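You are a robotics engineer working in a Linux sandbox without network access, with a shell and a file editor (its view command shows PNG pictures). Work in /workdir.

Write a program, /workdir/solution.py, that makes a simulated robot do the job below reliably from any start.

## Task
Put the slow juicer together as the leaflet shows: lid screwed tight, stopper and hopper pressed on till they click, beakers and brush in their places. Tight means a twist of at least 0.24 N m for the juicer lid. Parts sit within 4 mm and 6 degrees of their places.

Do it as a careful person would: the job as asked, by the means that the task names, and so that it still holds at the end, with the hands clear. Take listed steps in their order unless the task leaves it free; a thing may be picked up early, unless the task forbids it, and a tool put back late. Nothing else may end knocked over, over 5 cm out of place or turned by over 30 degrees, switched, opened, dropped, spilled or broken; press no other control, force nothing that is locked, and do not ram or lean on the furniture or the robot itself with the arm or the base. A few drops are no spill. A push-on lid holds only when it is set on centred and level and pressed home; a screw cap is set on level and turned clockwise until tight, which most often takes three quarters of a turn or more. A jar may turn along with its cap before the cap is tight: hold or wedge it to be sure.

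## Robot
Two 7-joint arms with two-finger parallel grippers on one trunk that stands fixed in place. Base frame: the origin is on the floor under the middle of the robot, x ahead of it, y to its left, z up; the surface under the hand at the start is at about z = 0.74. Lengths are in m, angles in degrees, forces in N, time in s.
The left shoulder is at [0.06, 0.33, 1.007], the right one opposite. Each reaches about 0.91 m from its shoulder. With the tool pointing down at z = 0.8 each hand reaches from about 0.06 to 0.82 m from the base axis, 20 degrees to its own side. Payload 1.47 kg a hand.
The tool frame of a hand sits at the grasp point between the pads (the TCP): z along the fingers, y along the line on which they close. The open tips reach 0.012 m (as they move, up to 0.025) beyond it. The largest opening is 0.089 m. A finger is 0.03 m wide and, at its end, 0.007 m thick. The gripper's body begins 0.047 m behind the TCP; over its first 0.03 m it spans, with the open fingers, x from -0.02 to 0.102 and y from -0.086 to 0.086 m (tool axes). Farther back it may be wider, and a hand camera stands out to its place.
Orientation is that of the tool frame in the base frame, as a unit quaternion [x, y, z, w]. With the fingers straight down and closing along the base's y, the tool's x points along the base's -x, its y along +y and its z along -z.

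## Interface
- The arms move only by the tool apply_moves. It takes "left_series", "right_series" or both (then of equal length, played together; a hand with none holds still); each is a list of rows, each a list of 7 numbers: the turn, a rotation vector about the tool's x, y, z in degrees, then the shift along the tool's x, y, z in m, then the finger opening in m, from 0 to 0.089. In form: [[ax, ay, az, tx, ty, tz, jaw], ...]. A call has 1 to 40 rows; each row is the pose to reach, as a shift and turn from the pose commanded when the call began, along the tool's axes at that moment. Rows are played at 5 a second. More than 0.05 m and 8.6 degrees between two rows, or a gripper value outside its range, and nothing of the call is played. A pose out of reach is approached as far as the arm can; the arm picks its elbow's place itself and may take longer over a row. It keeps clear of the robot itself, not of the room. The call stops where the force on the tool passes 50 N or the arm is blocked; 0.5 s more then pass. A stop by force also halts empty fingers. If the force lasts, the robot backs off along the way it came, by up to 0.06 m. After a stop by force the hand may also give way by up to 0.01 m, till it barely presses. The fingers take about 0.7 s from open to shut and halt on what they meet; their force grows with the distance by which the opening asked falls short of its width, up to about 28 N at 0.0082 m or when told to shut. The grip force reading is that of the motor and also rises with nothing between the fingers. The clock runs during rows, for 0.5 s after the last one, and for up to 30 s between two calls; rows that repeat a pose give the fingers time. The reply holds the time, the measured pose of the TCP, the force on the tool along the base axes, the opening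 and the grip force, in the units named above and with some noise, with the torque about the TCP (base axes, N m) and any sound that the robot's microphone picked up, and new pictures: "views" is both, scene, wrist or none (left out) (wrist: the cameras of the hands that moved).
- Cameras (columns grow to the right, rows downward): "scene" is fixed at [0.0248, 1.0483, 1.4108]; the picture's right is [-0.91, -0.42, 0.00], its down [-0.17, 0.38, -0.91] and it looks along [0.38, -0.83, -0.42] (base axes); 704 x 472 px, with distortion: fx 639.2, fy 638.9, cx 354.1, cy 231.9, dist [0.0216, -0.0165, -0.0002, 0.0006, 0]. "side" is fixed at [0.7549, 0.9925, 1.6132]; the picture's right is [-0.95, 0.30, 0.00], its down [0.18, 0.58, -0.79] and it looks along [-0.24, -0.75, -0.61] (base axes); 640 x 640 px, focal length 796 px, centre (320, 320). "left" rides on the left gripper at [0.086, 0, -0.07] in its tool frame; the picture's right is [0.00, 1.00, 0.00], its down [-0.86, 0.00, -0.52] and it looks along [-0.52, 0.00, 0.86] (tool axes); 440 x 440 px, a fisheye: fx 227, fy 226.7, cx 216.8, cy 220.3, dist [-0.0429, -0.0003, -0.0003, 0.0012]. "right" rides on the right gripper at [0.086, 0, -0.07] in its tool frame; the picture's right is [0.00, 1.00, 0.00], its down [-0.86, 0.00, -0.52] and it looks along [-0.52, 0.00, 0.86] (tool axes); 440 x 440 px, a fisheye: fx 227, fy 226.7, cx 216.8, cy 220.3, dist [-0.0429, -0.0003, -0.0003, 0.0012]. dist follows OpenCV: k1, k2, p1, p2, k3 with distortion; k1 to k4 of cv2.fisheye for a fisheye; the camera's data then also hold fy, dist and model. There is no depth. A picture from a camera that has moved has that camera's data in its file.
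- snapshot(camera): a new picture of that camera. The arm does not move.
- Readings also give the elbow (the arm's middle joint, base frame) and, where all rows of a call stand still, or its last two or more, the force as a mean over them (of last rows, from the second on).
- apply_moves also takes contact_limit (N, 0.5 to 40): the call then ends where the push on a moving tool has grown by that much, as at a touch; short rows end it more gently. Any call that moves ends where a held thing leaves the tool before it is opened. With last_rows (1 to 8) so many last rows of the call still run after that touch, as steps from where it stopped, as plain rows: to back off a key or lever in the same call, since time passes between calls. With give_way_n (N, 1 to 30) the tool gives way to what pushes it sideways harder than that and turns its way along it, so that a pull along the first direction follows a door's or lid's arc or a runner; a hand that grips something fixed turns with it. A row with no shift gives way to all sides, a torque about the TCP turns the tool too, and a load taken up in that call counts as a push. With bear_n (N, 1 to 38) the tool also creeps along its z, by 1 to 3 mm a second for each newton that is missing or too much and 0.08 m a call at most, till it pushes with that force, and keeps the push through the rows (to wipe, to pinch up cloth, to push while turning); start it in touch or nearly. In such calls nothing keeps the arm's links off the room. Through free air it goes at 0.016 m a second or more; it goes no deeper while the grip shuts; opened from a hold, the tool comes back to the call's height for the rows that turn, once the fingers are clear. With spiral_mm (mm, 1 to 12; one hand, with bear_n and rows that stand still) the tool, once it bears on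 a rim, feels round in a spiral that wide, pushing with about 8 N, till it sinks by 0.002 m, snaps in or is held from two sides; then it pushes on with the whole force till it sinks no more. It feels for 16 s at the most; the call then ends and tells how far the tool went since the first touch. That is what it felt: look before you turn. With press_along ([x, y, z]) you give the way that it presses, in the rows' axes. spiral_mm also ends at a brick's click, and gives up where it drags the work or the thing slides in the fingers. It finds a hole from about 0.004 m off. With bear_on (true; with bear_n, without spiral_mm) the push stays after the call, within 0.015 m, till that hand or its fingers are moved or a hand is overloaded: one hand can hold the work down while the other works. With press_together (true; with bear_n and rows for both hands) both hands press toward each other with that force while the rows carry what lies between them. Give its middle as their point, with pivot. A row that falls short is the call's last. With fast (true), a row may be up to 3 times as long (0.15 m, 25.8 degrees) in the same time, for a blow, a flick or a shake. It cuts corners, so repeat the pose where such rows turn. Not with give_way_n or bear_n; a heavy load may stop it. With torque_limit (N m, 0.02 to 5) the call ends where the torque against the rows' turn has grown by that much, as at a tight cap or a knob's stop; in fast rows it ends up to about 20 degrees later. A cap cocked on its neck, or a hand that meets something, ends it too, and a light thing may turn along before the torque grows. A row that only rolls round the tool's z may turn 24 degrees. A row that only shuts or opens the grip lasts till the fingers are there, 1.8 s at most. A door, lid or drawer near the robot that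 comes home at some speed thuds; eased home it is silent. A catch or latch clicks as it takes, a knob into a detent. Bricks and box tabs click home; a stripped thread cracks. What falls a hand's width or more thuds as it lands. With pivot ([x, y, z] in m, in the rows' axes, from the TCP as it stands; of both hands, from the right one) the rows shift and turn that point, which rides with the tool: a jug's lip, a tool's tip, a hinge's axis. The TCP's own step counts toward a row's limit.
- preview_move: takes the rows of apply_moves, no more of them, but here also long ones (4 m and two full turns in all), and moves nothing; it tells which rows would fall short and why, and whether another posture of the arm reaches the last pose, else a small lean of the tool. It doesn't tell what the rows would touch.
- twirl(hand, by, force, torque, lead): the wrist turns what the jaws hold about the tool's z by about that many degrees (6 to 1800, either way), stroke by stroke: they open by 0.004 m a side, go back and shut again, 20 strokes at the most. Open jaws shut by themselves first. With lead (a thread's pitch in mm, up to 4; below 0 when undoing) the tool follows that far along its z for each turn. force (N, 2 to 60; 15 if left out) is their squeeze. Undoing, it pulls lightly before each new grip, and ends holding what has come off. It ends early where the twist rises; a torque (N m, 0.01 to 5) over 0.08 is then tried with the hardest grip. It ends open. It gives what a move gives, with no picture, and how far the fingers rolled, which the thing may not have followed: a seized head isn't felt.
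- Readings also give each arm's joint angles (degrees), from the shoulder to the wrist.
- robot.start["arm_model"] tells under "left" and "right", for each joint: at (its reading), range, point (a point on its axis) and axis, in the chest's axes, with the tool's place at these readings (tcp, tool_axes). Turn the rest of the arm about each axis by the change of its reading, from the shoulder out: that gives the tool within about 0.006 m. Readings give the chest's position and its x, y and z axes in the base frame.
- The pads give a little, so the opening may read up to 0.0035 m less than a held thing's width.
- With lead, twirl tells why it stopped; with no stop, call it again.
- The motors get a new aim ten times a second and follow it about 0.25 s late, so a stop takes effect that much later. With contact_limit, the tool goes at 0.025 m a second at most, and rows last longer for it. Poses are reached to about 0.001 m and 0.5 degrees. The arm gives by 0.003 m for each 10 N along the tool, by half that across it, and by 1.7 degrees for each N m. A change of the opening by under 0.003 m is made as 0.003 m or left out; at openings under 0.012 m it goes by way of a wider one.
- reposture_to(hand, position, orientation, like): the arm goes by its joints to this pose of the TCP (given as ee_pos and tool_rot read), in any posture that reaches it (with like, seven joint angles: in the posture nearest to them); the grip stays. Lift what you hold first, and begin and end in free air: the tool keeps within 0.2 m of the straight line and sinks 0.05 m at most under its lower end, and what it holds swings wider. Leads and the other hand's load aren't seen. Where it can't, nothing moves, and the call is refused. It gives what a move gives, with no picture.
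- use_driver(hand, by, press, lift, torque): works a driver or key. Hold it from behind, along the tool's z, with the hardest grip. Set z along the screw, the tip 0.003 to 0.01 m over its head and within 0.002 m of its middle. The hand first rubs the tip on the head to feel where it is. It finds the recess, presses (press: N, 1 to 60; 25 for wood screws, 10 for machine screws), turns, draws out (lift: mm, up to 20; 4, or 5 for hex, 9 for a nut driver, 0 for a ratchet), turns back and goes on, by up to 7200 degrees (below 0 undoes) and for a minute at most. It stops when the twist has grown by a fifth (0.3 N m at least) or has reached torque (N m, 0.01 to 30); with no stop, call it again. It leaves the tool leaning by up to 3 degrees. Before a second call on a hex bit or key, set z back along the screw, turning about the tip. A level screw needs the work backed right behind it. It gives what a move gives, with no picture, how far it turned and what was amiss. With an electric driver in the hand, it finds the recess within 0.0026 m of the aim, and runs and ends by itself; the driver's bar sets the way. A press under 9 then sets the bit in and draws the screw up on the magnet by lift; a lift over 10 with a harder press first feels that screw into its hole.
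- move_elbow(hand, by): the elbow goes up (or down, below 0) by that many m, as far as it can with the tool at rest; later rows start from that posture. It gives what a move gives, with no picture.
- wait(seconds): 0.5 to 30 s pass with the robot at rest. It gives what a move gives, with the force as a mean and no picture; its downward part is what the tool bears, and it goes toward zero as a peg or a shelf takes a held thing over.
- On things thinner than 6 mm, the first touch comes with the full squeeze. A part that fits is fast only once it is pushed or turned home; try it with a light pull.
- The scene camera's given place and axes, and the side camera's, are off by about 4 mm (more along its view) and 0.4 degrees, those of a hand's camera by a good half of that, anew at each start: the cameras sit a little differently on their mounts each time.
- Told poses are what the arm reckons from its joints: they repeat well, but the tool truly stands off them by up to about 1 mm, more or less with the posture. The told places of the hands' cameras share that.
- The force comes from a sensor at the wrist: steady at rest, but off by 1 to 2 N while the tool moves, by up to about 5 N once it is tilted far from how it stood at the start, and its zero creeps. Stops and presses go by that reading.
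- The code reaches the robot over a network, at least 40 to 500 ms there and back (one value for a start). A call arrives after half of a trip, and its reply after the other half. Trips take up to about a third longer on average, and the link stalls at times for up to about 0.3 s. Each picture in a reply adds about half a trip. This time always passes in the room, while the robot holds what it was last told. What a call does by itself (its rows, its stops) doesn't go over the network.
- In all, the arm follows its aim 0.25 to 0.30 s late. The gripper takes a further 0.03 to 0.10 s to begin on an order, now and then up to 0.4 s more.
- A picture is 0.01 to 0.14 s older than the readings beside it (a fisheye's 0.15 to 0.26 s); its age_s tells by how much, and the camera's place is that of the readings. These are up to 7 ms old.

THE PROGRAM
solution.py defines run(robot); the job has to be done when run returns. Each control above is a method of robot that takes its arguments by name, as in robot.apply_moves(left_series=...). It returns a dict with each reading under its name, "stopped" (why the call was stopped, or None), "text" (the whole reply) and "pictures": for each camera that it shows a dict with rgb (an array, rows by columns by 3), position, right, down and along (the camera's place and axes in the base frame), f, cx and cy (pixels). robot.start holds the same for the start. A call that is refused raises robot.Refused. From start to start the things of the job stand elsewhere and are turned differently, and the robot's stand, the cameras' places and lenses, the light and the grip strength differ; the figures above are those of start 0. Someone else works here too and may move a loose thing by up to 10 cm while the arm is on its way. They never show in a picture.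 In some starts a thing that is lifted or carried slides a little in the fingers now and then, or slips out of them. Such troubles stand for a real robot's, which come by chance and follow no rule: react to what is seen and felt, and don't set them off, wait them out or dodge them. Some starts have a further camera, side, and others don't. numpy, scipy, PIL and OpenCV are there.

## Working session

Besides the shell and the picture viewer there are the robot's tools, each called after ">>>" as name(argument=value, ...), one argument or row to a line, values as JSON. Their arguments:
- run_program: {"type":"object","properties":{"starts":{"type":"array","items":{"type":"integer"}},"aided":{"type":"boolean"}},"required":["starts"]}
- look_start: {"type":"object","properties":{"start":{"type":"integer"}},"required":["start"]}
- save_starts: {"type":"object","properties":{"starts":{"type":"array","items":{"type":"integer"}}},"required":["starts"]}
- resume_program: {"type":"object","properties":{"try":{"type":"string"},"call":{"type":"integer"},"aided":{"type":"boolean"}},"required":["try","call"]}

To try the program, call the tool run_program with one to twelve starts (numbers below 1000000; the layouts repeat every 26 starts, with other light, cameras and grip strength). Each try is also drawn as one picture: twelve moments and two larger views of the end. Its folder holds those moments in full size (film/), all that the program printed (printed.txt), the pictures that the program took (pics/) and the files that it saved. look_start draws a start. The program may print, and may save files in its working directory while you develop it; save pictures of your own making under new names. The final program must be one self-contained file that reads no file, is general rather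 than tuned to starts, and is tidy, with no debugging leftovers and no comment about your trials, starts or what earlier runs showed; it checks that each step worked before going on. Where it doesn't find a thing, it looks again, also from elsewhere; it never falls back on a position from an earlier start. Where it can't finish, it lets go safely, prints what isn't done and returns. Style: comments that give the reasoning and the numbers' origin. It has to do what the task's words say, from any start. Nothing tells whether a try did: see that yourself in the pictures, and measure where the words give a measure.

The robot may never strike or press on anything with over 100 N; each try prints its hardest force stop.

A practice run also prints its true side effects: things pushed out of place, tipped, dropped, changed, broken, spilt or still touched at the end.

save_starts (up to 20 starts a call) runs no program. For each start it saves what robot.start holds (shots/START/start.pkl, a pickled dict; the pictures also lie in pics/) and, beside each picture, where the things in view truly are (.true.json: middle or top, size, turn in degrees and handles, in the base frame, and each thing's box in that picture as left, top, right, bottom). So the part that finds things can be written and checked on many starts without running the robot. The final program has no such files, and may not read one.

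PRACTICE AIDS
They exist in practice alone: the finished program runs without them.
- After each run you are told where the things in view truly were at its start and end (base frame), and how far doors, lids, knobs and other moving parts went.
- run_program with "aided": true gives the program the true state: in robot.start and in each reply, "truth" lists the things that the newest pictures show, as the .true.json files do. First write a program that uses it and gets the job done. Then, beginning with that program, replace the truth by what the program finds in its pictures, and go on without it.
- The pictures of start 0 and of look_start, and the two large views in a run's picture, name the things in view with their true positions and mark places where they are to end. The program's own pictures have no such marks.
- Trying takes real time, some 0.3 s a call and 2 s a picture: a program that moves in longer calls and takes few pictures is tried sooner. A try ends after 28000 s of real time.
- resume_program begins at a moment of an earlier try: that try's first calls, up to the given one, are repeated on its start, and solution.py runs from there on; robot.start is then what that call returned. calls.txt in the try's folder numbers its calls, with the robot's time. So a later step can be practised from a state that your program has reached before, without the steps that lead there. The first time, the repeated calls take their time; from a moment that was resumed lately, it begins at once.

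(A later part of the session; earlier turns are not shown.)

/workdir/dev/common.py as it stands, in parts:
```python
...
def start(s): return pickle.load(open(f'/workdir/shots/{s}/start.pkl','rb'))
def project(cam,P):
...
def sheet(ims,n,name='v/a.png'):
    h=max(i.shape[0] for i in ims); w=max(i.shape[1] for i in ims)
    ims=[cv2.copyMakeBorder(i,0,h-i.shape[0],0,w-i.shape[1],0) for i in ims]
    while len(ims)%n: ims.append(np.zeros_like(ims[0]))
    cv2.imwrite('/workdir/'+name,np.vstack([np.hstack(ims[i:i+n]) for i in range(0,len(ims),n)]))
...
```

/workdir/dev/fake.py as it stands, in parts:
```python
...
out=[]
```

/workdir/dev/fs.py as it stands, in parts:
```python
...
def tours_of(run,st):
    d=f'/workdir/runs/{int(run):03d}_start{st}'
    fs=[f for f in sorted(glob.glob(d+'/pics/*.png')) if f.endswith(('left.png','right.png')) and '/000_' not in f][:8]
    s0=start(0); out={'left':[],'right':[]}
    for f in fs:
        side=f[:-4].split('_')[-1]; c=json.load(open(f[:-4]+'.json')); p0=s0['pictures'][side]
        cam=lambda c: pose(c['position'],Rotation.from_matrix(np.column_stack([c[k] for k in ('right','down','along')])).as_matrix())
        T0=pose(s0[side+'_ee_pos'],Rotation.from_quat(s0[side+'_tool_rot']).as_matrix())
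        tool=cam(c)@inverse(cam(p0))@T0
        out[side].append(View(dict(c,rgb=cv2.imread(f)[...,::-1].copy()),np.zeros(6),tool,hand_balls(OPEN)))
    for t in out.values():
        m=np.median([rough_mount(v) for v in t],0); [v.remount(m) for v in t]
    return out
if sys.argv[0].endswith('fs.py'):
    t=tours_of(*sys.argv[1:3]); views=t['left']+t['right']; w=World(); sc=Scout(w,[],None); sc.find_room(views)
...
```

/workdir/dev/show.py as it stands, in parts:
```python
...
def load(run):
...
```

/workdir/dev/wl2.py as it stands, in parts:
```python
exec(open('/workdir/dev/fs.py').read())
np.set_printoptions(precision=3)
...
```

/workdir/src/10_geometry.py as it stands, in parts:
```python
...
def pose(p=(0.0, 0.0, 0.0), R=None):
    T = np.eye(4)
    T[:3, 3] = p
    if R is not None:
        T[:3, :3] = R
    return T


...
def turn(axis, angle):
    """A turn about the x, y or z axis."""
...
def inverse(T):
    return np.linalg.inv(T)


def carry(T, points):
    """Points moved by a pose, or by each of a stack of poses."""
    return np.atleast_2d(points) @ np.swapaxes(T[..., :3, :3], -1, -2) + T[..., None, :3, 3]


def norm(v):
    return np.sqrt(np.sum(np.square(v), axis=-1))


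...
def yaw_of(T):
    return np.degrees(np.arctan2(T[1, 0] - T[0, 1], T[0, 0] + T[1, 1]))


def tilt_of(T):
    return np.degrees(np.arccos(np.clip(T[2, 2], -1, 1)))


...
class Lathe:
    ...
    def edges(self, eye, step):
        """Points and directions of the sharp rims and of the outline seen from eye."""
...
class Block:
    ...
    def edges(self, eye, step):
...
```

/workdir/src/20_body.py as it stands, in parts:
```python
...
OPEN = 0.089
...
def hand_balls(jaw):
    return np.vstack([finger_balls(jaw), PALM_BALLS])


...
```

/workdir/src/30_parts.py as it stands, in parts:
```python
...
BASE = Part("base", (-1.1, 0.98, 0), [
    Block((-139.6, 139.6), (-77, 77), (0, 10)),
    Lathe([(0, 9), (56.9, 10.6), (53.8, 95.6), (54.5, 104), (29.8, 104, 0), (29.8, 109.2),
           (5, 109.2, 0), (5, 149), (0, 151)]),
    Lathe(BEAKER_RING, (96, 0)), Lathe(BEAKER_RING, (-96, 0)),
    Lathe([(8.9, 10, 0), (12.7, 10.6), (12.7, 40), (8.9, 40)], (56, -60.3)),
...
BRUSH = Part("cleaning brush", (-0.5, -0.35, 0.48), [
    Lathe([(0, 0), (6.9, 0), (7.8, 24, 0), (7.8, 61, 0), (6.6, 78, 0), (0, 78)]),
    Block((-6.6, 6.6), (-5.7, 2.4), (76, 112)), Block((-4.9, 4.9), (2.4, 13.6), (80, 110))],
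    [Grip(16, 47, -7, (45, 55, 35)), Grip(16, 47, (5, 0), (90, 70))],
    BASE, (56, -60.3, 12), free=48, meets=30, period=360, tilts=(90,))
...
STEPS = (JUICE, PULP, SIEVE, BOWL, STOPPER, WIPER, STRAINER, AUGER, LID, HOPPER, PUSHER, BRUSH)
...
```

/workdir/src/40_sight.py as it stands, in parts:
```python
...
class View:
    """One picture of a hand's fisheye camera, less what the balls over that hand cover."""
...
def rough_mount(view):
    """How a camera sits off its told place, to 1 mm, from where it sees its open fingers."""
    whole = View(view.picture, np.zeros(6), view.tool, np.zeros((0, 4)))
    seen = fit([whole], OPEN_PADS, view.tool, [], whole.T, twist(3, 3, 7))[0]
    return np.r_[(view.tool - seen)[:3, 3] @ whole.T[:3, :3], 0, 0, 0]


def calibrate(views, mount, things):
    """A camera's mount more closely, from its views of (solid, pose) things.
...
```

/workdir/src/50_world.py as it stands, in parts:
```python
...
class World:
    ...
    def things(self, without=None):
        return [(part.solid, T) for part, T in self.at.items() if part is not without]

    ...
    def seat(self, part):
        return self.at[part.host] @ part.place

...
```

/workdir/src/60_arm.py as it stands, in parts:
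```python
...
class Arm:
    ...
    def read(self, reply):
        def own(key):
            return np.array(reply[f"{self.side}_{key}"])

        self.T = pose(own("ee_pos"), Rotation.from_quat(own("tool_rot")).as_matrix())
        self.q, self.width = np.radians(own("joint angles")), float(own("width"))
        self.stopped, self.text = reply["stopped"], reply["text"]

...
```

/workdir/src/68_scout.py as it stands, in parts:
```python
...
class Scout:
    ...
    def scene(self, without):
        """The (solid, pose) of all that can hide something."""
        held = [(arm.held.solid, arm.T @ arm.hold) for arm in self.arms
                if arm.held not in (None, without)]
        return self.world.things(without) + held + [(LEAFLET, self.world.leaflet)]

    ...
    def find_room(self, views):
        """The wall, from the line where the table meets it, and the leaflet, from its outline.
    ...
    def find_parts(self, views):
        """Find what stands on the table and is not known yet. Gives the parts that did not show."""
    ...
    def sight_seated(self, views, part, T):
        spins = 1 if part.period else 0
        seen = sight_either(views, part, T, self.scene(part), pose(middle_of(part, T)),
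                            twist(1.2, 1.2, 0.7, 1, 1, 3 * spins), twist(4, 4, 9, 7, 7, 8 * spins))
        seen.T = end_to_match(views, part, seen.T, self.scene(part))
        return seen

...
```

View /workdir/runs/057_start422/film.png

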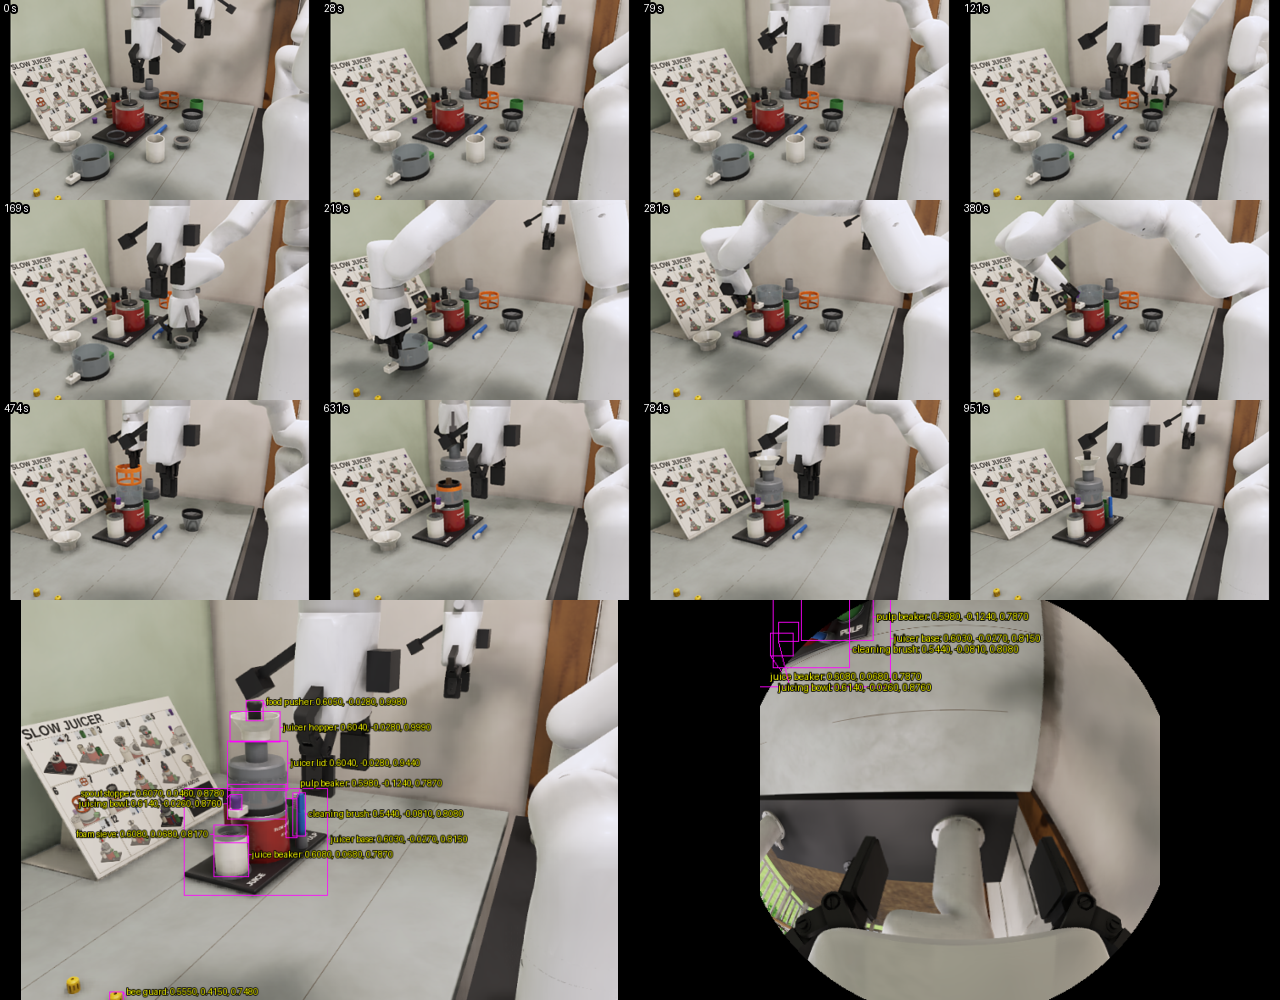

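```bash
cd /workdir; ls runs/057_start422/pics/*.png | tail -14; cat dev/common.py | head -60; cat dev/fake.py; cat src/45_search*
```

```text
runs/057_start422/pics/338_left.png
runs/057_start422/pics/344_right.png
runs/057_start422/pics/356_right.png
runs/057_start422/pics/362_right.png
runs/057_start422/pics/368_right.png
runs/057_start422/pics/376_right.png
runs/057_start422/pics/382_left.png
runs/057_start422/pics/385_left.png
runs/057_start422/pics/391_left.png
runs/057_start422/pics/399_left.png
runs/057_start422/pics/413_right.png
runs/057_start422/pics/424_left.png
runs/057_start422/pics/427_left.png
runs/057_start422/pics/433_right.png
import json,glob,pickle,numpy as np,cv2
def truth(s):
    T={}
    for f in glob.glob(f'/workdir/shots/{s}/pics/*.true.json'):
        for t in json.load(open(f))['things']:
            T[(t['name'],tuple(t['centre']))]=t
    return list(T.values())
def start(s): return pickle.load(open(f'/workdir/shots/{s}/start.pkl','rb'))
def project(cam,P):
    P=np.asarray(P,float); d=P-cam['position']
    x=d@cam['right']; y=d@cam['down']; z=d@cam['along']
    fy=cam.get('fy',cam['f'])
    if cam.get('model')=='fisheye':
        r=np.hypot(x,y)+1e-12; th=np.arctan2(r,z); k=cam['dist']; t2=th*th
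        td=th*(1+t2*(k[0]+t2*(k[1]+t2*(k[2]+t2*k[3]))))
        u=td*x/r; v=td*y/r
    else:
        u=x/z; v=y/z
        if 'dist' in cam:
            k=cam['dist']; r2=u*u+v*v; g=1+r2*(k[0]+r2*(k[1]+r2*k[4]))
            u,v=u*g+2*k[2]*u*v+k[3]*(r2+2*u*u), v*g+k[2]*(r2+2*v*v)+2*k[3]*u*v
    return np.stack([cam['cx']+cam['f']*u,cam['cy']+fy*v],-1)
def ray(cam,uv):
    uv=np.asarray(uv,float); fy=cam.get('fy',cam['f'])
    u=(uv[...,0]-cam['cx'])/cam['f']; v=(uv[...,1]-cam['cy'])/fy
    if cam.get('model')=='fisheye':
        td=np.hypot(u,v)+1e-12; th=td.copy(); k=cam['dist']
        for _ in range(10):
            t2=th*th; th=td/(1+t2*(k[0]+t2*(k[1]+t2*(k[2]+t2*k[3]))))
        x=np.sin(th)*u/td; y=np.sin(th)*v/td; z=np.cos(th)
    else:
        x,y=u,v
        if 'dist' in cam:
            k=cam['dist']
            for _ in range(8):
                r2=x*x+y*y; g=1+r2*(k[0]+r2*(k[1]+r2*k[4]))
                x,y=(u-2*k[2]*x*y-k[3]*(r2+2*x*x))/g,(v-k[2]*(r2+2*y*y)-2*k[3]*x*y)/g
        z=np.ones_like(x)
    d=np.multiply.outer(x,cam['right'])+np.multiply.outer(y,cam['down'])+np.multiply.outer(z,cam['along'])
    return d/np.linalg.norm(d,axis=-1,keepdims=True)
def onplane(cam,uv,z):
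    d=ray(cam,uv); t=(z-cam['position'][2])/d[...,2]
    return cam['position']+d*np.asarray(t)[...,None]
def tri(obs):
    A=np.zeros((3,3));b=np.zeros(3)
    for cam,uv in obs:
        d=ray(cam,uv); M=np.eye(3)-np.outer(d,d); A+=M; b+=M@cam['position']
    return np.linalg.solve(A,b)
def loadpics(run,cams=('left','right')):
    out=[]
    for f in sorted(glob.glob(f'/workdir/runs/{run}*/pics/*.png')):
        if not any(f.endswith(c+'.png') for c in cams): continue
        c=json.load(open(f[:-4]+'.json'))
        for k in ('position','right','down','along'): c[k]=np.array(c[k])
        c['rgb']=cv2.imread(f)[...,::-1].copy(); c['file']=f; c['name']=f.split('/')[-1][:-4]
        out.append(c)
    return out
def topview(cam,z=0.74,x0=-0.1,x1=1.2,y0=-0.8,y1=0.7,res=0.002,grid=0.1):
    xs=np.arange(x1,x0,-res); ys=np.arange(y1,y0,-res)
    Y,X=np.meshgrid(ys,xs); uv=project(cam,np.stack([X,Y,np.full_like(X,z)],-1)).astype(np.float32)
# kinematic stand-in for the robot: tests the planner offline
import sys,glob; sys.path.insert(0,'/workdir/dev')
from common import truth,start,sheet,loadpics
for f in sorted(glob.glob('/workdir/src/*.py'))+['/workdir/dev/hooks.py']: exec(compile(open(f).read(),f,'exec'))
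class Fake:
    class Refused(Exception): pass
    def __init__(s,n):
        s.start=start(n); s.K={k:Chain(s.start,k) for k in ('left','right')}; s.q={k:s.K[k].rest for k in s.K}; s.w={k:OPEN for k in s.K}; s.t=0; s.job=None; s.calls=0; s.width=0.02
    def T(s,k): return s.K[k].forward(s.q[k][None])[0][0]
    def rep(s):
        r=dict(stopped=None,text='',time=s.t); s.calls+=1
        for k in s.K:
            T=s.T(k); r.update({k+'_ee_pos':T[:3,3],k+'_tool_rot':Rotation.from_matrix(T[:3,:3]).as_quat(),k+'_joint angles':np.degrees(s.q[k]),k+'_width':s.w[k],k+'_wrist_force':[0,0,0],k+'_torque':[0,0,0]})
        return r
    def wait(s,seconds): s.t+=seconds; return s.rep()
    def reposture_to(s,hand,position,orientation,like):
        s.t+=1.2+np.abs(np.radians(like)-s.q[hand]).max()/0.9; s.q[hand]=np.radians(like); return s.rep()
    def twirl(s,**kw): s.t+=15; return dict(s.rep(),text='rolled: 180 rose to the torque')
    def apply_moves(s,**kw):
        for k in s.K:
            if k+'_series' in kw:
                T=s.T(k)
                for row in kw[k+'_series']:
                    q,ok=s.K[k].solve(s.q[k][None],(T@small(np.r_[row[3:6],np.radians(row[:3])]))[None],rounds=9); s.q[k]=q[0]; s.t+=0.2
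                    if not ok[0]: print('   !! short')
                    s.w[k]=max(row[6],s.width if row[6]==0 else 0)
        s.t+=0.5; return dict(s.rep(),stopped='touch' if kw.get('contact_limit')==3 else None,text='heard: snap' if kw.get('bear_n',0)>10 else '')
def make(n):
    r=Fake(n); j=Job(r); tr=truth(n)
    for p in ALL.values():
        t=true_of(p,tr)
        if t:
            j.world.at[p]=T=true_pose(p,t)
            if p is not BRUSH: T[2,3]=TABLE
    y=[t for t in tr if t['name']=='juicer leaflet']
    y=y[0]['centre'][1] if y else {15:-.08,19:-.08,13:-.13,14:-.13,22:-.13}.get(n,-.03)
    j.world.leaflet=standing(0.815,y)@LEAFLET_LEAN; j.world.wall=y-0.47
    j.world.fitted.add(BASE)
    return r,j

class Seen:
    def __init__(s,views,part,T,*a): s.T=T; s.sure=s.shown=True; s.merit=1
def blind():
    Arm.look=lambda s:s.wait(); globals().update(sight_resting=Seen,sight_either=Seen,end_to_match=lambda v,p,T,o:T); Scout.review=lambda *a,**k:True
    def hunt(s,p):
        T=s.world.lost[p]; rest=min(p.rests,key=lambda r:abs(tilt_of(r)-tilt_of(T))); a=T[:3,2]
        if abs(tilt_of(rest)-tilt_of(T))>1: T=shift(*middle_of(p,T)[:2])@turn('z',np.degrees(np.arctan2(a[1],a[0])))@rest
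        T=shift(z=TABLE-p.solid.lowest(T))@T
        if BASE.solid.distance(carry(inverse(s.world.at[BASE])@T,p.solid.points)).min()<-0.002: T=shift(z=0.01)@T
        s.world.move(p,T)
    Scout.hunt=hunt
    wrap_method(Planner,'rakes',lambda j,r,dt,*a: out.append(f'rake{np.isfinite(r[1]).sum()}@'+'%.2f,%.2f'%tuple(middle_of(a[0],j.world.at[a[0]])[:2])))
    lift=Job.lift
    def f(j,p,o): j.robot.width=o.grip.width; out.append(f"{p.name.split()[0 if 'beaker' in p.name else -1][:3]}:{o.arm.side[0]}{180-tilt_of(o.grip.tools[o.index]):.0f}"+'*'*p.grips.index(o.grip)+f"/{o.cost:.0f}"); return lift(j,p,o)
    Job.lift=f
    wrap_method(Job,'turn_brush',lambda j,r,dt,g,t,a: r and out.append(f'turn{"H" if g is BRUSH_HEAD else ""}{a:.0f}'))
    wrap_method(Planner,'carriage',lambda j,r,dt,*a: r[1] is None and out.append('(joint)'))
out=[]


# ---------------------------------------------------------------------------
# Finding a part anywhere: colour and unexplained edges narrow down where to
# try its own edges, and the spots where those match best are fitted closely.
# ---------------------------------------------------------------------------

CELL = 0.06                               # a part's edges look much the same within such a cube
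SLIDES = twist(steps(30, 4), steps(30, 4))[:, :3]
SHIFTS = twist(steps(27, 6), steps(27, 6), steps(27, 6))[:, :3]
# Directions of a part's axis, spread over the sphere some 20 degrees apart by the golden angle.
ATTITUDES = np.array([turn("z", 137.5 * k) @ turn("y", np.degrees(np.arccos(1 - k / 49.5)))
                      for k in range(100)])


Find = namedtuple("Find", "merit T")
PLAIN, FAINT = 1.0, 0.8                   # a part that is there has a merit of 1.1 to 2.2


def likeliest(finds):
    return max(finds, key=lambda find: find.merit, default=Find(0, None))


def mean_shade(views, part, T, others):
    return np.concatenate([view.shade(part, T, others) for view in views] + [[0]]).mean()


def tinged(shade):
    """1 where a part's colour shows at all, falling to 0 where it does not."""
    return np.minimum(1, shade / 0.15)


def is_lying(T):
    return 20 < tilt_of(T) < 160


def any_way_round(rests):
    return np.array([spin @ rest for rest in rests
                     for spin in (SPINS if is_lying(rest) else SPINS[:1])])


def middle_of(part, T):
    """The point half way up a part's axis."""
    return carry(T, part.solid.middle * UP)[0]


def nearest_views(views, point, count, others=()):
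    showing = [view for view in views if view.shows(point[None])[0]]
    return sorted(showing, key=lambda view: norm(view.eye - point)
                  - view.shows(point[None], others)[0])[:count]


def edge_score(views, solid, T, poses):
    """The share of the edges, as they show at T, that the views bear out at each of the poses."""
    seen = [(view, *view.edges(solid, T)) for view in views]
    count = sum(len(P) for _, P, _ in seen)
    skip = count // 400 + 1
    support = (view.support(P[::skip], D[::skip], poses) for view, P, D in seen if len(P))
    return sum(support, np.zeros(len(poses))) * skip / (count + 10)


def tuft_stripes(views, T):
    """How plainly the cross stripes of the tufts show where a brush at T has its bristles."""
    spots = T @ small(twist(y=(7, 9, 11), z=range(82, 110)))
    return sum(view.support(np.zeros((1, 3)), np.eye(3)[1], spots).clip(0).mean() for view in views)


def spin_to_match(views, part, T):
    """T turned about the part's own axis to where its spouts, ribs or bristles show."""
    near = nearest_views(views, middle_of(part, T), 4)
    if part is BRUSH and is_lying(T) and abs(T[2, 1]) < 1e-6:          # on either side of its head
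        return max(T @ HALVES, key=lambda side: tuft_stripes(near, side))
    if not part.period:
        return T
    spins, tries = T @ SPINS[:part.period // 15], small(twist(about_z=steps(6, 3)))
    scores = np.array([edge_score(near, part.solid, spin, spin @ tries) for spin in spins])
    k, j = np.unravel_index(scores.argmax(), scores.shape)
    return spins[k] @ tries[j]


def mouth_shade(views, T, others):
    """How plainly a beaker's top end is hollow; below 0 if it is flat.

    A mouth is darker inside than on its rim, by a tenth at least. A foot is lit evenly.
    """
    top, shade = T @ shift(z=JUICE.solid.height), 0.0
    rings = [carry(top, radius * MM * SPINS[:, :3, 0]) for radius in (27, 15)]
    for view in views:
        shown = [P[view.shows(P, others)] for P in rings]
        if min(map(len, shown)) > 12 and unit(view.eye - top[:3, 3]) @ top[:3, 2] > 0.2:
            rim, inside = (np.median(sample(view.tint, view.project(P[None]))[..., 0])
                           for P in shown)
            shade += np.clip(rim - inside - 0.1, -0.2, 0.2)
    return shade


def end_to_match(views, part, T, others):
    """End for end a beaker has much the same edges; T, turned over if the shade calls for it."""
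    if part not in (JUICE, PULP):
        return T
    over = T @ shift(z=part.solid.height) @ turn("x", 180)
    return over if mouth_shade(views, over, others) > mouth_shade(views, T, others) + 0.05 else T


class Sighting:
    """A part matched near the pose T, from which it may be off by the spread along frame's axes."""

    def __init__(self, views, part, T, others, frame, spread):
        self.T, self.score, self.count = fit(views, part.solid, T, others, frame, spread)
        self.shown = self.count >= 15
        if part is STOPPER:               # it has too few edges to be told by them alone
            self.score *= tinged(mean_shade(views, part, self.T, others))

    @property
    def sure(self):
        """A part that is there bears out over half of its edges; clutter reaches a third."""
        return self.shown and self.score > 0.38


def sight_resting(views, part, T, others, reach, spin=4):
    """Match a part that may have slid (mm) and turned a little on what it rests on."""
    return Sighting(views, part, T, others, pose(middle_of(part, T)),
                    twist(reach, reach, about_z=spin if part.period or is_lying(T) else 0))


def sight_either(views, part, T, others, frame, close, wide):
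    """Match within the close spread, unless the wide one clearly does better."""
    near, far = (Sighting(views, part, T, others, frame, spread) for spread in (close, wide))
    far = Sighting(views, part, far.T, others, frame, wide / 3)     # its edges as they now show
    far.score -= 0.03 + 0.4 / np.sqrt(far.count + 1)                # what freedom gains by chance
    return far if far.score > near.score else near


@cache
def outline(body, distance, tilt):
    """Some 60 points of a body's edges, seen from so many cm and degrees off its axis."""
    P, D = body.edges(body.middle * UP + turn("y", tilt)[:3, 2] * distance / 100, 3 * MM)
    return P[::len(P) // 70 + 1].copy(), D[::len(P) // 70 + 1].copy()


class Search:
    """A search for one part in views; `fresh` are the same without the edges of the others."""

    def __init__(self, part, views, others, fresh=None):
        self.part, self.views, self.others = part, views, others
        self.fresh = fresh or [view.without(others, others) for view in views]
        self.hues = {view: np.dstack([likeness(view.tint, part.colour) * view.usable, view.usable])
                     for view in self.fresh}

    def shade(self, views, T, shifts):
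        """How much of the part's colour shows where it would be after each of the shifts."""
        P = carry(T, self.part.spots)
        hue, seen = sum(sample(self.hues[view], view.shifted(P, shifts)).sum(1)
                        for view in views).T
        return hue / (seen + 5)

    def guess(self, views, T, shifts):
        """The best of the shifts from T, by a quick look at outline and colour."""
        support, count = np.zeros(len(shifts)), 10
        for view in views:
            x, y, z = carry(inverse(T), view.eye)[0] - self.part.body.middle * UP
            tilt = np.degrees(np.arctan2(np.hypot(x, y), z))
            P, D = outline(self.part.body, 5 * round(norm([x, y, z]) * 20), 4 * round(tilt / 4))
            if not len(P):                            # the camera would be inside it
                continue
            facing = T @ turn("z", np.degrees(np.arctan2(y, x)))
            pixels = view.shifted(carry(facing, P), shifts)
            ways = np.float32(view.lay(P, D, facing)[1])
            support += view.agreement(pixels, ways, rough=shifts is SHIFTS)
            count = count + sample(view.usable, pixels).sum(1)
        best = np.argsort(-support / count)[:20]
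        shade = self.shade(views, T, shifts[best])
        merit = ((support / count)[best] + 0.2 * shade) * tinged(shade)
        return Find(merit.max(), pose(shifts[best[merit.argmax()]]) @ T)

    def promise(self, cells):
        """Unexplained edges in the part's colour at a cell's best quarter, in all views but one."""
        quarters, amounts = np.vstack(cells[:, None] + twist((-15, 15), (-15, 15))[:, :3]), []
        for view in self.fresh:
            hue = cv2.dilate(self.hues[view][..., 0], None)
            edges = cv2.blur(norm(view.rough_flow) * hue, (9, 9))
            pixels = view.project(quarters[:, None] + SHIFTS[::13] * (0.7, 0.7, 1))
            shown = view.shows(quarters, self.others)
            amounts.append(np.where(shown, sample(edges, pixels).max(1), np.nan))
        amounts = np.sort(amounts, 0)
        second = np.fmax(amounts[0], amounts[min(1, len(amounts) - 1)])
        return np.nan_to_num(second).reshape(-1, 4).max(1)

    def can_rest(self, solid, T, slack):
        """Whether a solid at T is in nothing else, and is borne on all sides of its middle."""
        P = carry(T, solid.points)
        gaps = np.min([P[:, 2] - TABLE] + [other.distance(carry(inverse(at), P))
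                                           for other, at in self.others], 0)
        reaches = (P[gaps < slack] - middle_of(self.part, T)) @ SPINS[:, :3, 0].T
        return np.mean(gaps < -1 * MM) < 0.15 and reaches.max(0, initial=-1).min() > -2 * slack

    def examine(self, T, close):
        """A close match near T, and its merit. The part may lean on something."""
        part, near = self.part, nearest_views(self.views, middle_of(self.part, T), 5)
        for _ in range(2 if part.period else 1):
            T = spin_to_match(near, part, T)
            seen = Sighting(near, part, T, self.others, pose(middle_of(part, T)), close)
            T = seen.T
        wide = close if part is BASE else twist(4, 4, 7, 7, 7, 4)
        freed = sight_either(near, part, T, self.others, pose(middle_of(part, T)), close / 2, wide)
        at_rest = (one for one in (freed, seen) if self.can_rest(part.solid, one.T, 6 * MM))
        seen = next(at_rest, None)
        fresh = nearest_views(self.fresh, middle_of(part, T), 5)
        if not (fresh and seen and seen.sure):
            return Find(0, T)
        # Most of its edges have to be its own, unless nearly all match, and its colour has to show.
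        _, own, _ = fit(fresh, part.solid, seen.T, self.others, seen.T, twist(0.1))
        own = max(own, 2 * seen.score - 1)
        shade = mean_shade(fresh, part, seen.T, self.others)
        merit = (own > 0.3) * tinged(shade) * (seen.score + own + 0.5 * shade)
        return Find(merit, seen.T)

    def near(self, T):
        return self.examine(T, twist(2, 2, 2, 2, 2, 5))

    def best(self, cells, poses, shifts, close):
        """The likeliest find at one of the poses, shifted to one of the cells."""
        guesses = []
        count = 36 + 100 // len(poses) + len(cells) // 16       # some 10 to 40 s of computing
        for cell in cells[np.argsort(-self.promise(cells))[:count]]:
            if near := nearest_views(self.fresh, cell, 4, self.others):
                guesses += [self.guess(near, pose(cell) @ T, shifts) for T in poses]
        guesses.sort(key=lambda guess: -guess.merit)
        guesses = list(islice((guess for guess in guesses[:400]
                               if self.can_rest(self.part.body, guess.T, 12 * MM)), 8))
        return likeliest(self.examine(guess.T, close) for guess in guesses
                         if guess.merit > 0.75 * guesses[0].merit)

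    def on_table(self, cells, rests):
        """cells: their middles, all at one height."""
        poses = shift(z=-cells[0, 2]) @ any_way_round(rests)
        return self.best(cells, poses, SLIDES, twist(4, 4, about_z=5))

    def level(self, cells):
        """The part may lie on or in something as it would on the table."""
        poses = [pose(-middle_of(self.part, T)) @ T for T in any_way_round(self.part.rests)]
        return self.best(cells, poses, SHIFTS, twist(4, 4, 4, about_z=5))

    def anyhow(self, cells):
        """The part may lean on something, at any angle."""
        poses = ATTITUDES @ shift(z=-self.part.solid.middle[2])
        return self.best(cells, poses, SHIFTS, twist(4, 4, 4, 7, 7, 7))

    def closely(self, T):
        """The best account of a part that seems to be at T. Freer poses gain more by chance."""
        cell = middle_of(self.part, T)[None]
        finds = [self.on_table(cell, self.part.rests), self.level(cell), self.near(T),
                 self.anyhow(cell)]
        merit, T = finds[np.argmax([find.merit - 0.04 * k for k, find in enumerate(finds)])]
        return Find(merit, end_to_match(self.views, self.part, T, self.others) if merit else T)
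```

```bash
cd /workdir; export OMP_NUM_THREADS=1; cat > dev/by.py <<'E'
# by.py RUN START x y yaw : last pictures of a FINAL try, zoomed on the standing brush
exec(open('/workdir/dev/fs.py').read().split("if sys.argv[0]")[0])
def views_of(run,st,n):
    d=f'/workdir/runs/{int(run):03d}_start{st}'; t=tours_of(run,st)
    fs=[f for f in sorted(glob.glob(d+'/pics/*.png')) if f.endswith(('left.png','right.png'))][-n:]
    s0=start(0); out=[]
    w=World(); sc=Scout(w,[],None); views=t['left']+t['right']; sc.find_room(views); sc.find_parts(views)
    m={k:calibrate(t[k],np.median([rough_mount(v) for v in t[k]],0),w.things()) for k in t}
    for f in fs:
        side=f[:-4].split('_')[-1]; c=json.load(open(f[:-4]+'.json')); p0=s0['pictures'][side]
        cam=lambda c: pose(c['position'],Rotation.from_matrix(np.column_stack([c[k] for k in ('right','down','along')])).as_matrix())
        T0=pose(s0[side+'_ee_pos'],Rotation.from_quat(s0[side+'_tool_rot']).as_matrix())
        v=View(dict(c,rgb=cv2.imread(f)[...,::-1].copy()),m[side],cam(c)@inverse(cam(p0))@T0,hand_balls(OPEN)); v.name=f.split('/')[-1][:-4]; out.append(v)
    return w,out
def crop(v,P,half=0.045,size=400,draw=None):
    u=v.project(P[None])[0]; r=max(12,half*227/norm(P-v.eye)); k=size/(2*r)
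    M=np.array([[k,0,size/2-k*u[0]],[0,k,size/2-k*u[1]]])
    im=cv2.warpAffine(v.picture['rgb'][...,::-1].copy(),M,(size,size),flags=cv2.INTER_CUBIC)
    if draw is not None:
        for q in v.project(draw): cv2.circle(im,tuple(int(a) for a in M@np.r_[q,1]),1,(0,255,255),-1)
    cv2.putText(im,v.name+' %.0f cm'%(100*norm(P-v.eye)),(5,15),0,0.5,(0,255,255))
    return im
if sys.argv[0].endswith('by.py'):
    w,vs=views_of(sys.argv[1],sys.argv[2],6); B=w.at[BASE]; print(B[:3,3],yaw_of(B))
    T=B@BRUSH.place; ims=[]
    for v in vs:
        ims.append(crop(v,carry(T,np.array([0,0,.09]))[0]))
    sheet(ims,3)
E
python3 dev/by.py 57 422
```

```text
[ 0.6 -0.   0.7] -92.9762162837693
```

View /workdir/v/a.png

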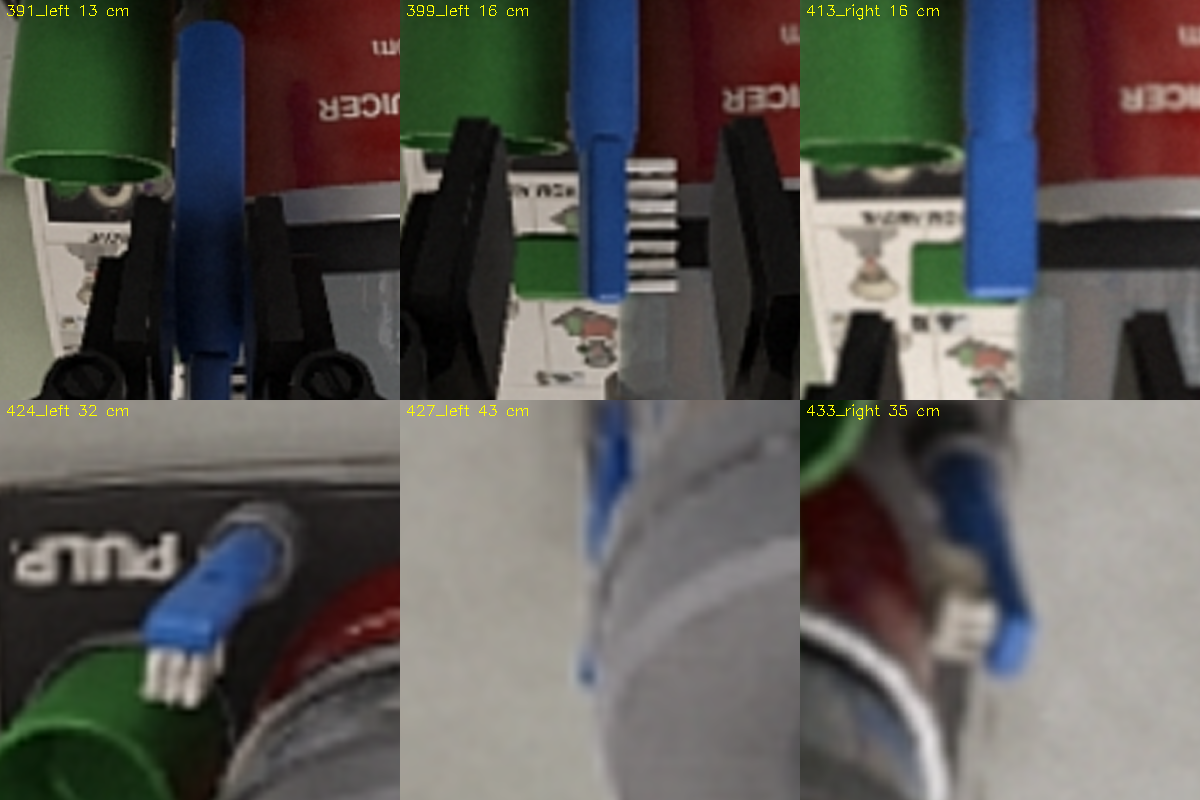

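```bash
cd /workdir; export OMP_NUM_THREADS=1; cat > dev/by2.py <<'E'
exec(open('/workdir/dev/by.py').read().split("if sys.argv[0].endswith('by.py')")[0])
w,vs=views_of(sys.argv[1],sys.argv[2],6); B=w.at[BASE]
for p in STEPS: w.at[p]=w.seat(p); w.fitted.add(p)
sc=Scout(w,[],None); S=w.seat(BRUSH)
for name,sel,guesses in (('399',[1],(-110,-100,-90,-80,-70)),('413',[2],(-15,-10,-5,0,5)),('424',[3],(-15,-10,-5,0,5)),('433',[5],(-15,-10,-5,0,5)),('424+433',[3,5],(-15,-10,-5,0,5)),('all',[2,3,4,5],(-15,-10,-5,0,5))):
    r=[]
    for g in guesses:
        s=sc.sight_seated([vs[k] for k in sel],BRUSH,S@turn('z',g)); r.append('%d->%.1f (%.2f t%.1f)'%(g,yaw_of(inverse(S)@s.T),s.score,tilt_of(s.T)))
    print(name,*r)
ims=[]
for k,g in ((1,-90),(2,-10),(3,-10),(5,-10)):
    v=vs[k]; s=sc.sight_seated([v],BRUSH,S@turn('z',g)); P,D=v.edges(BRUSH.solid,s.T,sc.scene(BRUSH))
    ims.append(crop(v,carry(S,np.array([0,0,.095]))[0],0.03,500,carry(s.T,P)))
sheet(ims,2)
for v in vs: print(v.name, np.round(carry(inverse(S),v.eye)[0],3), np.round((inverse(S)@v.tool)[:3,1:].T,2).tolist())
E
python3 dev/by2.py 57 422; cat src/10_geometry.py | sed -n 95,301p
```

```text
399 -110->-108.0 (0.54 t2.3) -100->-92.5 (0.52 t1.5) -90->-88.5 (0.56 t0.6) -80->-84.9 (0.58 t0.4) -70->-72.8 (0.45 t1.2)
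413 -15->-14.6 (0.79 t0.6) -10->-9.5 (0.84 t0.2) -5->-5.0 (0.83 t0.3) 0->2.0 (0.79 t1.0) 5->4.1 (0.82 t1.0)
424 -15->-12.3 (0.72 t2.2) -10->-9.1 (0.73 t1.7) -5->-5.3 (0.74 t1.7) 0->-2.3 (0.72 t1.5) 5->-3.5 (0.70 t1.6)
433 -15->-12.2 (0.64 t1.7) -10->-8.0 (0.65 t1.5) -5->-4.0 (0.64 t1.2) 0->0.1 (0.64 t1.0) 5->4.3 (0.60 t0.8)
424+433 -15->-11.9 (0.66 t2.0) -10->-8.8 (0.66 t1.8) -5->-5.7 (0.66 t1.7) 0->-0.7 (0.63 t1.3) 5->-6.4 (0.61 t2.4)
all -15->-10.9 (0.71 t2.2) -10->-9.8 (0.73 t2.1) -5->-5.7 (0.71 t1.9) 0->-3.3 (0.70 t1.8) 5->-5.9 (0.67 t2.5)
391_left [-0.  -0.1  0.1] [[-1.0, -0.0, -0.0], [0.0, 0.71, -0.71], [-0.0, -0.02, 0.12]]
399_left [-0.  -0.2  0.1] [[-1.0, -0.0, -0.0], [0.0, 0.71, -0.71], [-0.0, -0.05, 0.1]]
413_right [-0.  -0.2  0.1] [[-1.0, -0.0, 0.0], [-0.0, 0.82, -0.57], [-0.0, -0.06, 0.14]]
424_left [-0.1 -0.1  0.4] [[-1.0, -0.05, -0.0], [0.0, 0.0, -1.0], [-0.07, 0.02, 0.32]]
427_left [-0.3  0.   0.4] [[-0.06, 1.0, 0.0], [-0.0, 0.0, -1.0], [-0.22, 0.05, 0.32]]
433_right [0.2 0.1 0.4] [[0.06, -1.0, 0.0], [-0.0, -0.0, -1.0], [0.08, 0.07, 0.32]]

def standing(x, y, yaw=0.0):
    return shift(x, y, TABLE) @ turn("z", yaw)


def between(A, B, share):
    """The pose so far along the straight way from A to B."""
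    spin = Rotation.from_matrix(A[:3, :3].T @ B[:3, :3]).as_rotvec()
    return pose(A[:3, 3] + share * (B[:3, 3] - A[:3, 3]),
                A[:3, :3] @ cv2.Rodrigues(spin * share)[0])


def apart(A, B):
    """Distance and angle between two poses."""
    cosine = (np.trace(A[:3, :3].T @ B[:3, :3]) - 1) / 2
    return norm(A[:3, 3] - B[:3, 3]), np.degrees(np.arccos(np.clip(cosine, -1, 1)))


# ---------------------------------------------------------------------------
# Solids. One description serves for the edges that a camera should see, for
# what hides them, and for the clearance of the hands.
# ---------------------------------------------------------------------------

class Lathe:
    """A solid of revolution about z from its (radius, height) outline in mm.

    A corner with a third number, 0, is rounded or inside: it shows only as an outline.
    """
    CELL, PAD = 0.4 * MM, 0.012

    def __init__(self, outline, at=(0, 0)):
        self.corners = np.array([c[:2] for c in outline]) * MM
        self.sharp = np.array([len(c) == 2 and c[0] > 0 for c in outline])
        self.walls = np.roll(self.corners, -1, 0) - self.corners
        self.at = np.array([at[0], at[1], 0.0]) * MM
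        self.low = np.array([-self.PAD, self.corners[:, 1].min() - self.PAD])
        self.high = self.corners.max(0) + self.PAD
        cols, rows = np.ceil((self.high - self.low) / self.CELL).astype(int) + 2
        drawn = self.corners.copy()
        drawn[drawn[:, 0] == 0, 0] = -2 * self.PAD     # the axis is no surface
        inside = np.zeros((rows, cols), np.uint8)
        cv2.fillPoly(inside, [np.round((drawn - self.low) / self.CELL).astype(np.int32)], 1)
        out, deep = (cv2.distanceTransform(m, cv2.DIST_L2, cv2.DIST_MASK_PRECISE)
                     for m in (1 - inside, inside))
        self.table = (out - np.maximum(deep - 1, 0)) * self.CELL

    def distance(self, P):
        r = np.hypot(P[..., 0] - self.at[0], P[..., 1] - self.at[1])
        rc, zc = np.minimum(r, self.high[0]), np.clip(P[..., 2], self.low[1], self.high[1])
        near = self.table[((zc - self.low[1]) / self.CELL + 0.5).astype(int),
                          ((rc - self.low[0]) / self.CELL + 0.5).astype(int)]
        beyond = np.hypot(r - rc, P[..., 2] - zc)
        return np.where(beyond > 0, np.sqrt(near ** 2 + beyond * (beyond + 2 * self.PAD)), near)

    def ring(self, r, z, step):
        a = np.linspace(0, 2 * np.pi, max(12, int(2 * np.pi * r / step)), endpoint=False)
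        c, s = np.cos(a), np.sin(a)
        return np.c_[r * c, r * s, np.full_like(a, z)] + self.at, np.c_[-s, c, 0 * a]

    def edges(self, eye, step):
        """Points and directions of the sharp rims and of the outline seen from eye."""
        def faces(wall, P):
            normals = unit((P - self.at) * [1, 1, 0]) * wall[1] - UP * wall[0]
            return np.sum(normals * (eye - P), 1) > 0

        found, (x, y, height) = [], eye - self.at
        for (r, z), sharp, before, wall in zip(self.corners, self.sharp,
                                               np.roll(self.walls, 1, 0), self.walls):
            if sharp or r > 0 and before[0] * wall[1] > before[1] * wall[0]:
                P, D = self.ring(r, z, step)
                shown = sharp | (faces(before, P) != faces(wall, P))
                found.append((P[shown], D[shown]))
            count = round(1.5 * norm(wall) / step)
            if wall[1] <= 0 or not count:                   # outer walls run upward
                continue
            cosine = (r + (height - z) * wall[0] / wall[1]) / (np.hypot(x, y) + 1e-9)
            for side in (1, -1) if abs(cosine) < 1 else ():
                a = np.arctan2(y, x) + side * np.arccos(cosine)
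                out = np.array([np.cos(a), np.sin(a), 0])
                line = out * wall[0] + UP * wall[1]
                P = self.at + out * r + UP * z + (np.arange(count)[:, None] + 0.5) / count * line
                found.append((P, np.tile(unit(line), (count, 1))))
        return found

    def skin(self, step):
        rings = []
        for a, b in zip(self.corners, np.roll(self.corners, -1, 0)):
            if a[0] > 0 or b[0] > 0:
                count = int(np.ceil(norm(b - a) / step))
                rings += [self.ring(*(a + (b - a) * k / count), step)[0] for k in range(count)]
        return np.vstack(rings)


class Block:
    """A box from its x, y and z ranges in mm."""

    def __init__(self, x, y, z, yaw=0, sharp=True):
        low, high = np.array([x, y, z], float).T * MM
        self.half, self.sharp = (high - low) / 2, sharp
        self.T = turn("z", yaw) @ pose((low + high) / 2)

    def distance(self, P):
        d = np.abs((P - self.T[:3, 3]) @ self.T[:3, :3]) - self.half
        deepest = np.maximum(np.maximum(d[..., 0], d[..., 1]), d[..., 2])
        return norm(np.maximum(d, 0)) + np.minimum(deepest, 0)

    def edges(self, eye, step):
        found = []
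        for k in range(3 if self.sharp else 0):
            count = int(2 * self.half[k] / step)
            for a, b in ((1, 1), (1, -1), (-1, 1), (-1, -1)) if count else ():
                P = np.tile(np.roll([0.0, a, b], k), (count, 1))
                P[:, k] = (2 * np.arange(count) + 2) / (count + 1) - 1
                found.append((carry(self.T, P * self.half), np.tile(self.T[:3, k], (count, 1))))
        return found

    def skin(self, step):
        axes = [np.linspace(-1, 1, int(np.ceil(2 * h / step)) + 1) for h in self.half]
        P = np.stack(np.meshgrid(*axes), -1).reshape(-1, 3)
        return carry(self.T, P[np.abs(P).max(1) == 1] * self.half)


class Coil:
    """A round bead wound counter-clockwise about z between two (radius, height) in mm."""

    def __init__(self, first, last, turns, bead):
        self.first, self.rise = np.array(first) * MM, np.subtract(last, first) * MM
        self.turns, self.bead = turns, bead * MM

    def core(self, share):
        r, z = (self.first[k] + share * self.rise[k] for k in (0, 1))
        a = 2 * np.pi * self.turns * share
        return np.stack([r * np.cos(a), r * np.sin(a), z], -1)

    def distance(self, P):
        part_turn = np.arctan2(P[..., 1], P[..., 0]) / (2 * np.pi) % 1
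        winding = np.round((P[..., 2] - self.first[1]) / self.rise[1] * self.turns - part_turn)
        winding = np.clip(winding, 0, np.floor(self.turns - part_turn))
        return norm(P - self.core((winding + part_turn) / self.turns)) - self.bead

    def along(self, step):
        length = np.pi * self.turns * (2 * self.first[0] + self.rise[0])
        P = self.core(np.linspace(0, 1, int(length / step)))
        return P, unit(np.gradient(P, axis=0))

    def edges(self, eye, step):
        P, D = self.along(step)
        across = self.bead * unit(np.cross(D, eye - P))
        return [(P + across, D), (P - across, D)]

    def skin(self, step):
        P = self.along(step)[0]
        return P + self.bead * unit(P * [1, 1, 0])


class Solid:
    """A union of lathes, blocks and coils."""

    def __init__(self, *pieces):
        self.pieces = pieces
        self.points = self.skin(0.012)
        self.middle = (self.points.min(0) + self.points.max(0)) / 2
        self.size = norm(self.points - self.middle).max()
        self.height = self.points[:, 2].max()

    def distance(self, P):
        """Signed distance of points in the solid's own frame; below 0 inside."""
        return np.minimum.reduce([piece.distance(P) for piece in self.pieces])

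    def skin(self, step):
        """Points all over the surface, about one step apart."""
        P = np.vstack([piece.skin(step) for piece in self.pieces])
        P = P[np.argsort(-norm(P - P.mean(0)))]          # keep the outermost of each cell
        return P[np.unique(np.round(P / (0.7 * step)), axis=0, return_index=True)[1]]

    def hides(self, P, eye):
        """Whether the solid lies between each point and the eye (rays stepped by distance)."""
        way, length = unit(eye - P), norm(eye - P)
        nearest = np.sum((self.middle - P) * way, -1)
        gone = np.maximum(1.2 * MM, nearest - self.size)
        length = np.minimum(length, nearest + self.size)
        hidden = np.zeros(len(P), bool)
        live = np.flatnonzero(norm(P + nearest[:, None] * way - self.middle) < self.size)
        while len(live := live[gone[live] < length[live]]):
            ahead = gone[live, None] + np.arange(6) * 1.2 * MM
            d = self.distance(P[live, None] + ahead[..., None] * way[live, None])
            hidden[live] = d.min(1) < -0.3 * MM
            gone[live] = ahead[:, -1] + np.maximum(d[:, -1], 1.2 * MM)
            live = live[~hidden[live]]
        return hidden

    def edges(self, eye, step):
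        """Points and directions of the edges that show from eye, in the solid's frame."""
        found = [edge for piece in self.pieces for edge in piece.edges(eye, step)]
        P, D = (np.vstack(part) for part in zip(*found))
        shown = (self.distance(P) > -0.5 * MM) & ~self.hides(P, eye)
        return P[shown], D[shown]

    def lowest(self, T):
        return carry(T, self.points)[..., 2].min(-1)

    def resting(self, tilt):
        """The solid's pose on the table at this tilt, on its lower side, over the origin."""
        sides = [turn("y", tilt) @ turn("z", spin) @ shift(z=-self.middle[2]) for spin in (0, 180)]
        lows = carry(np.array(sides), self.skin(3 * MM))[..., 2].min(1)
        k = int(lows[1] > lows[0] + 1 * MM)
        return shift(z=TABLE - lows[k]) @ sides[k]
```

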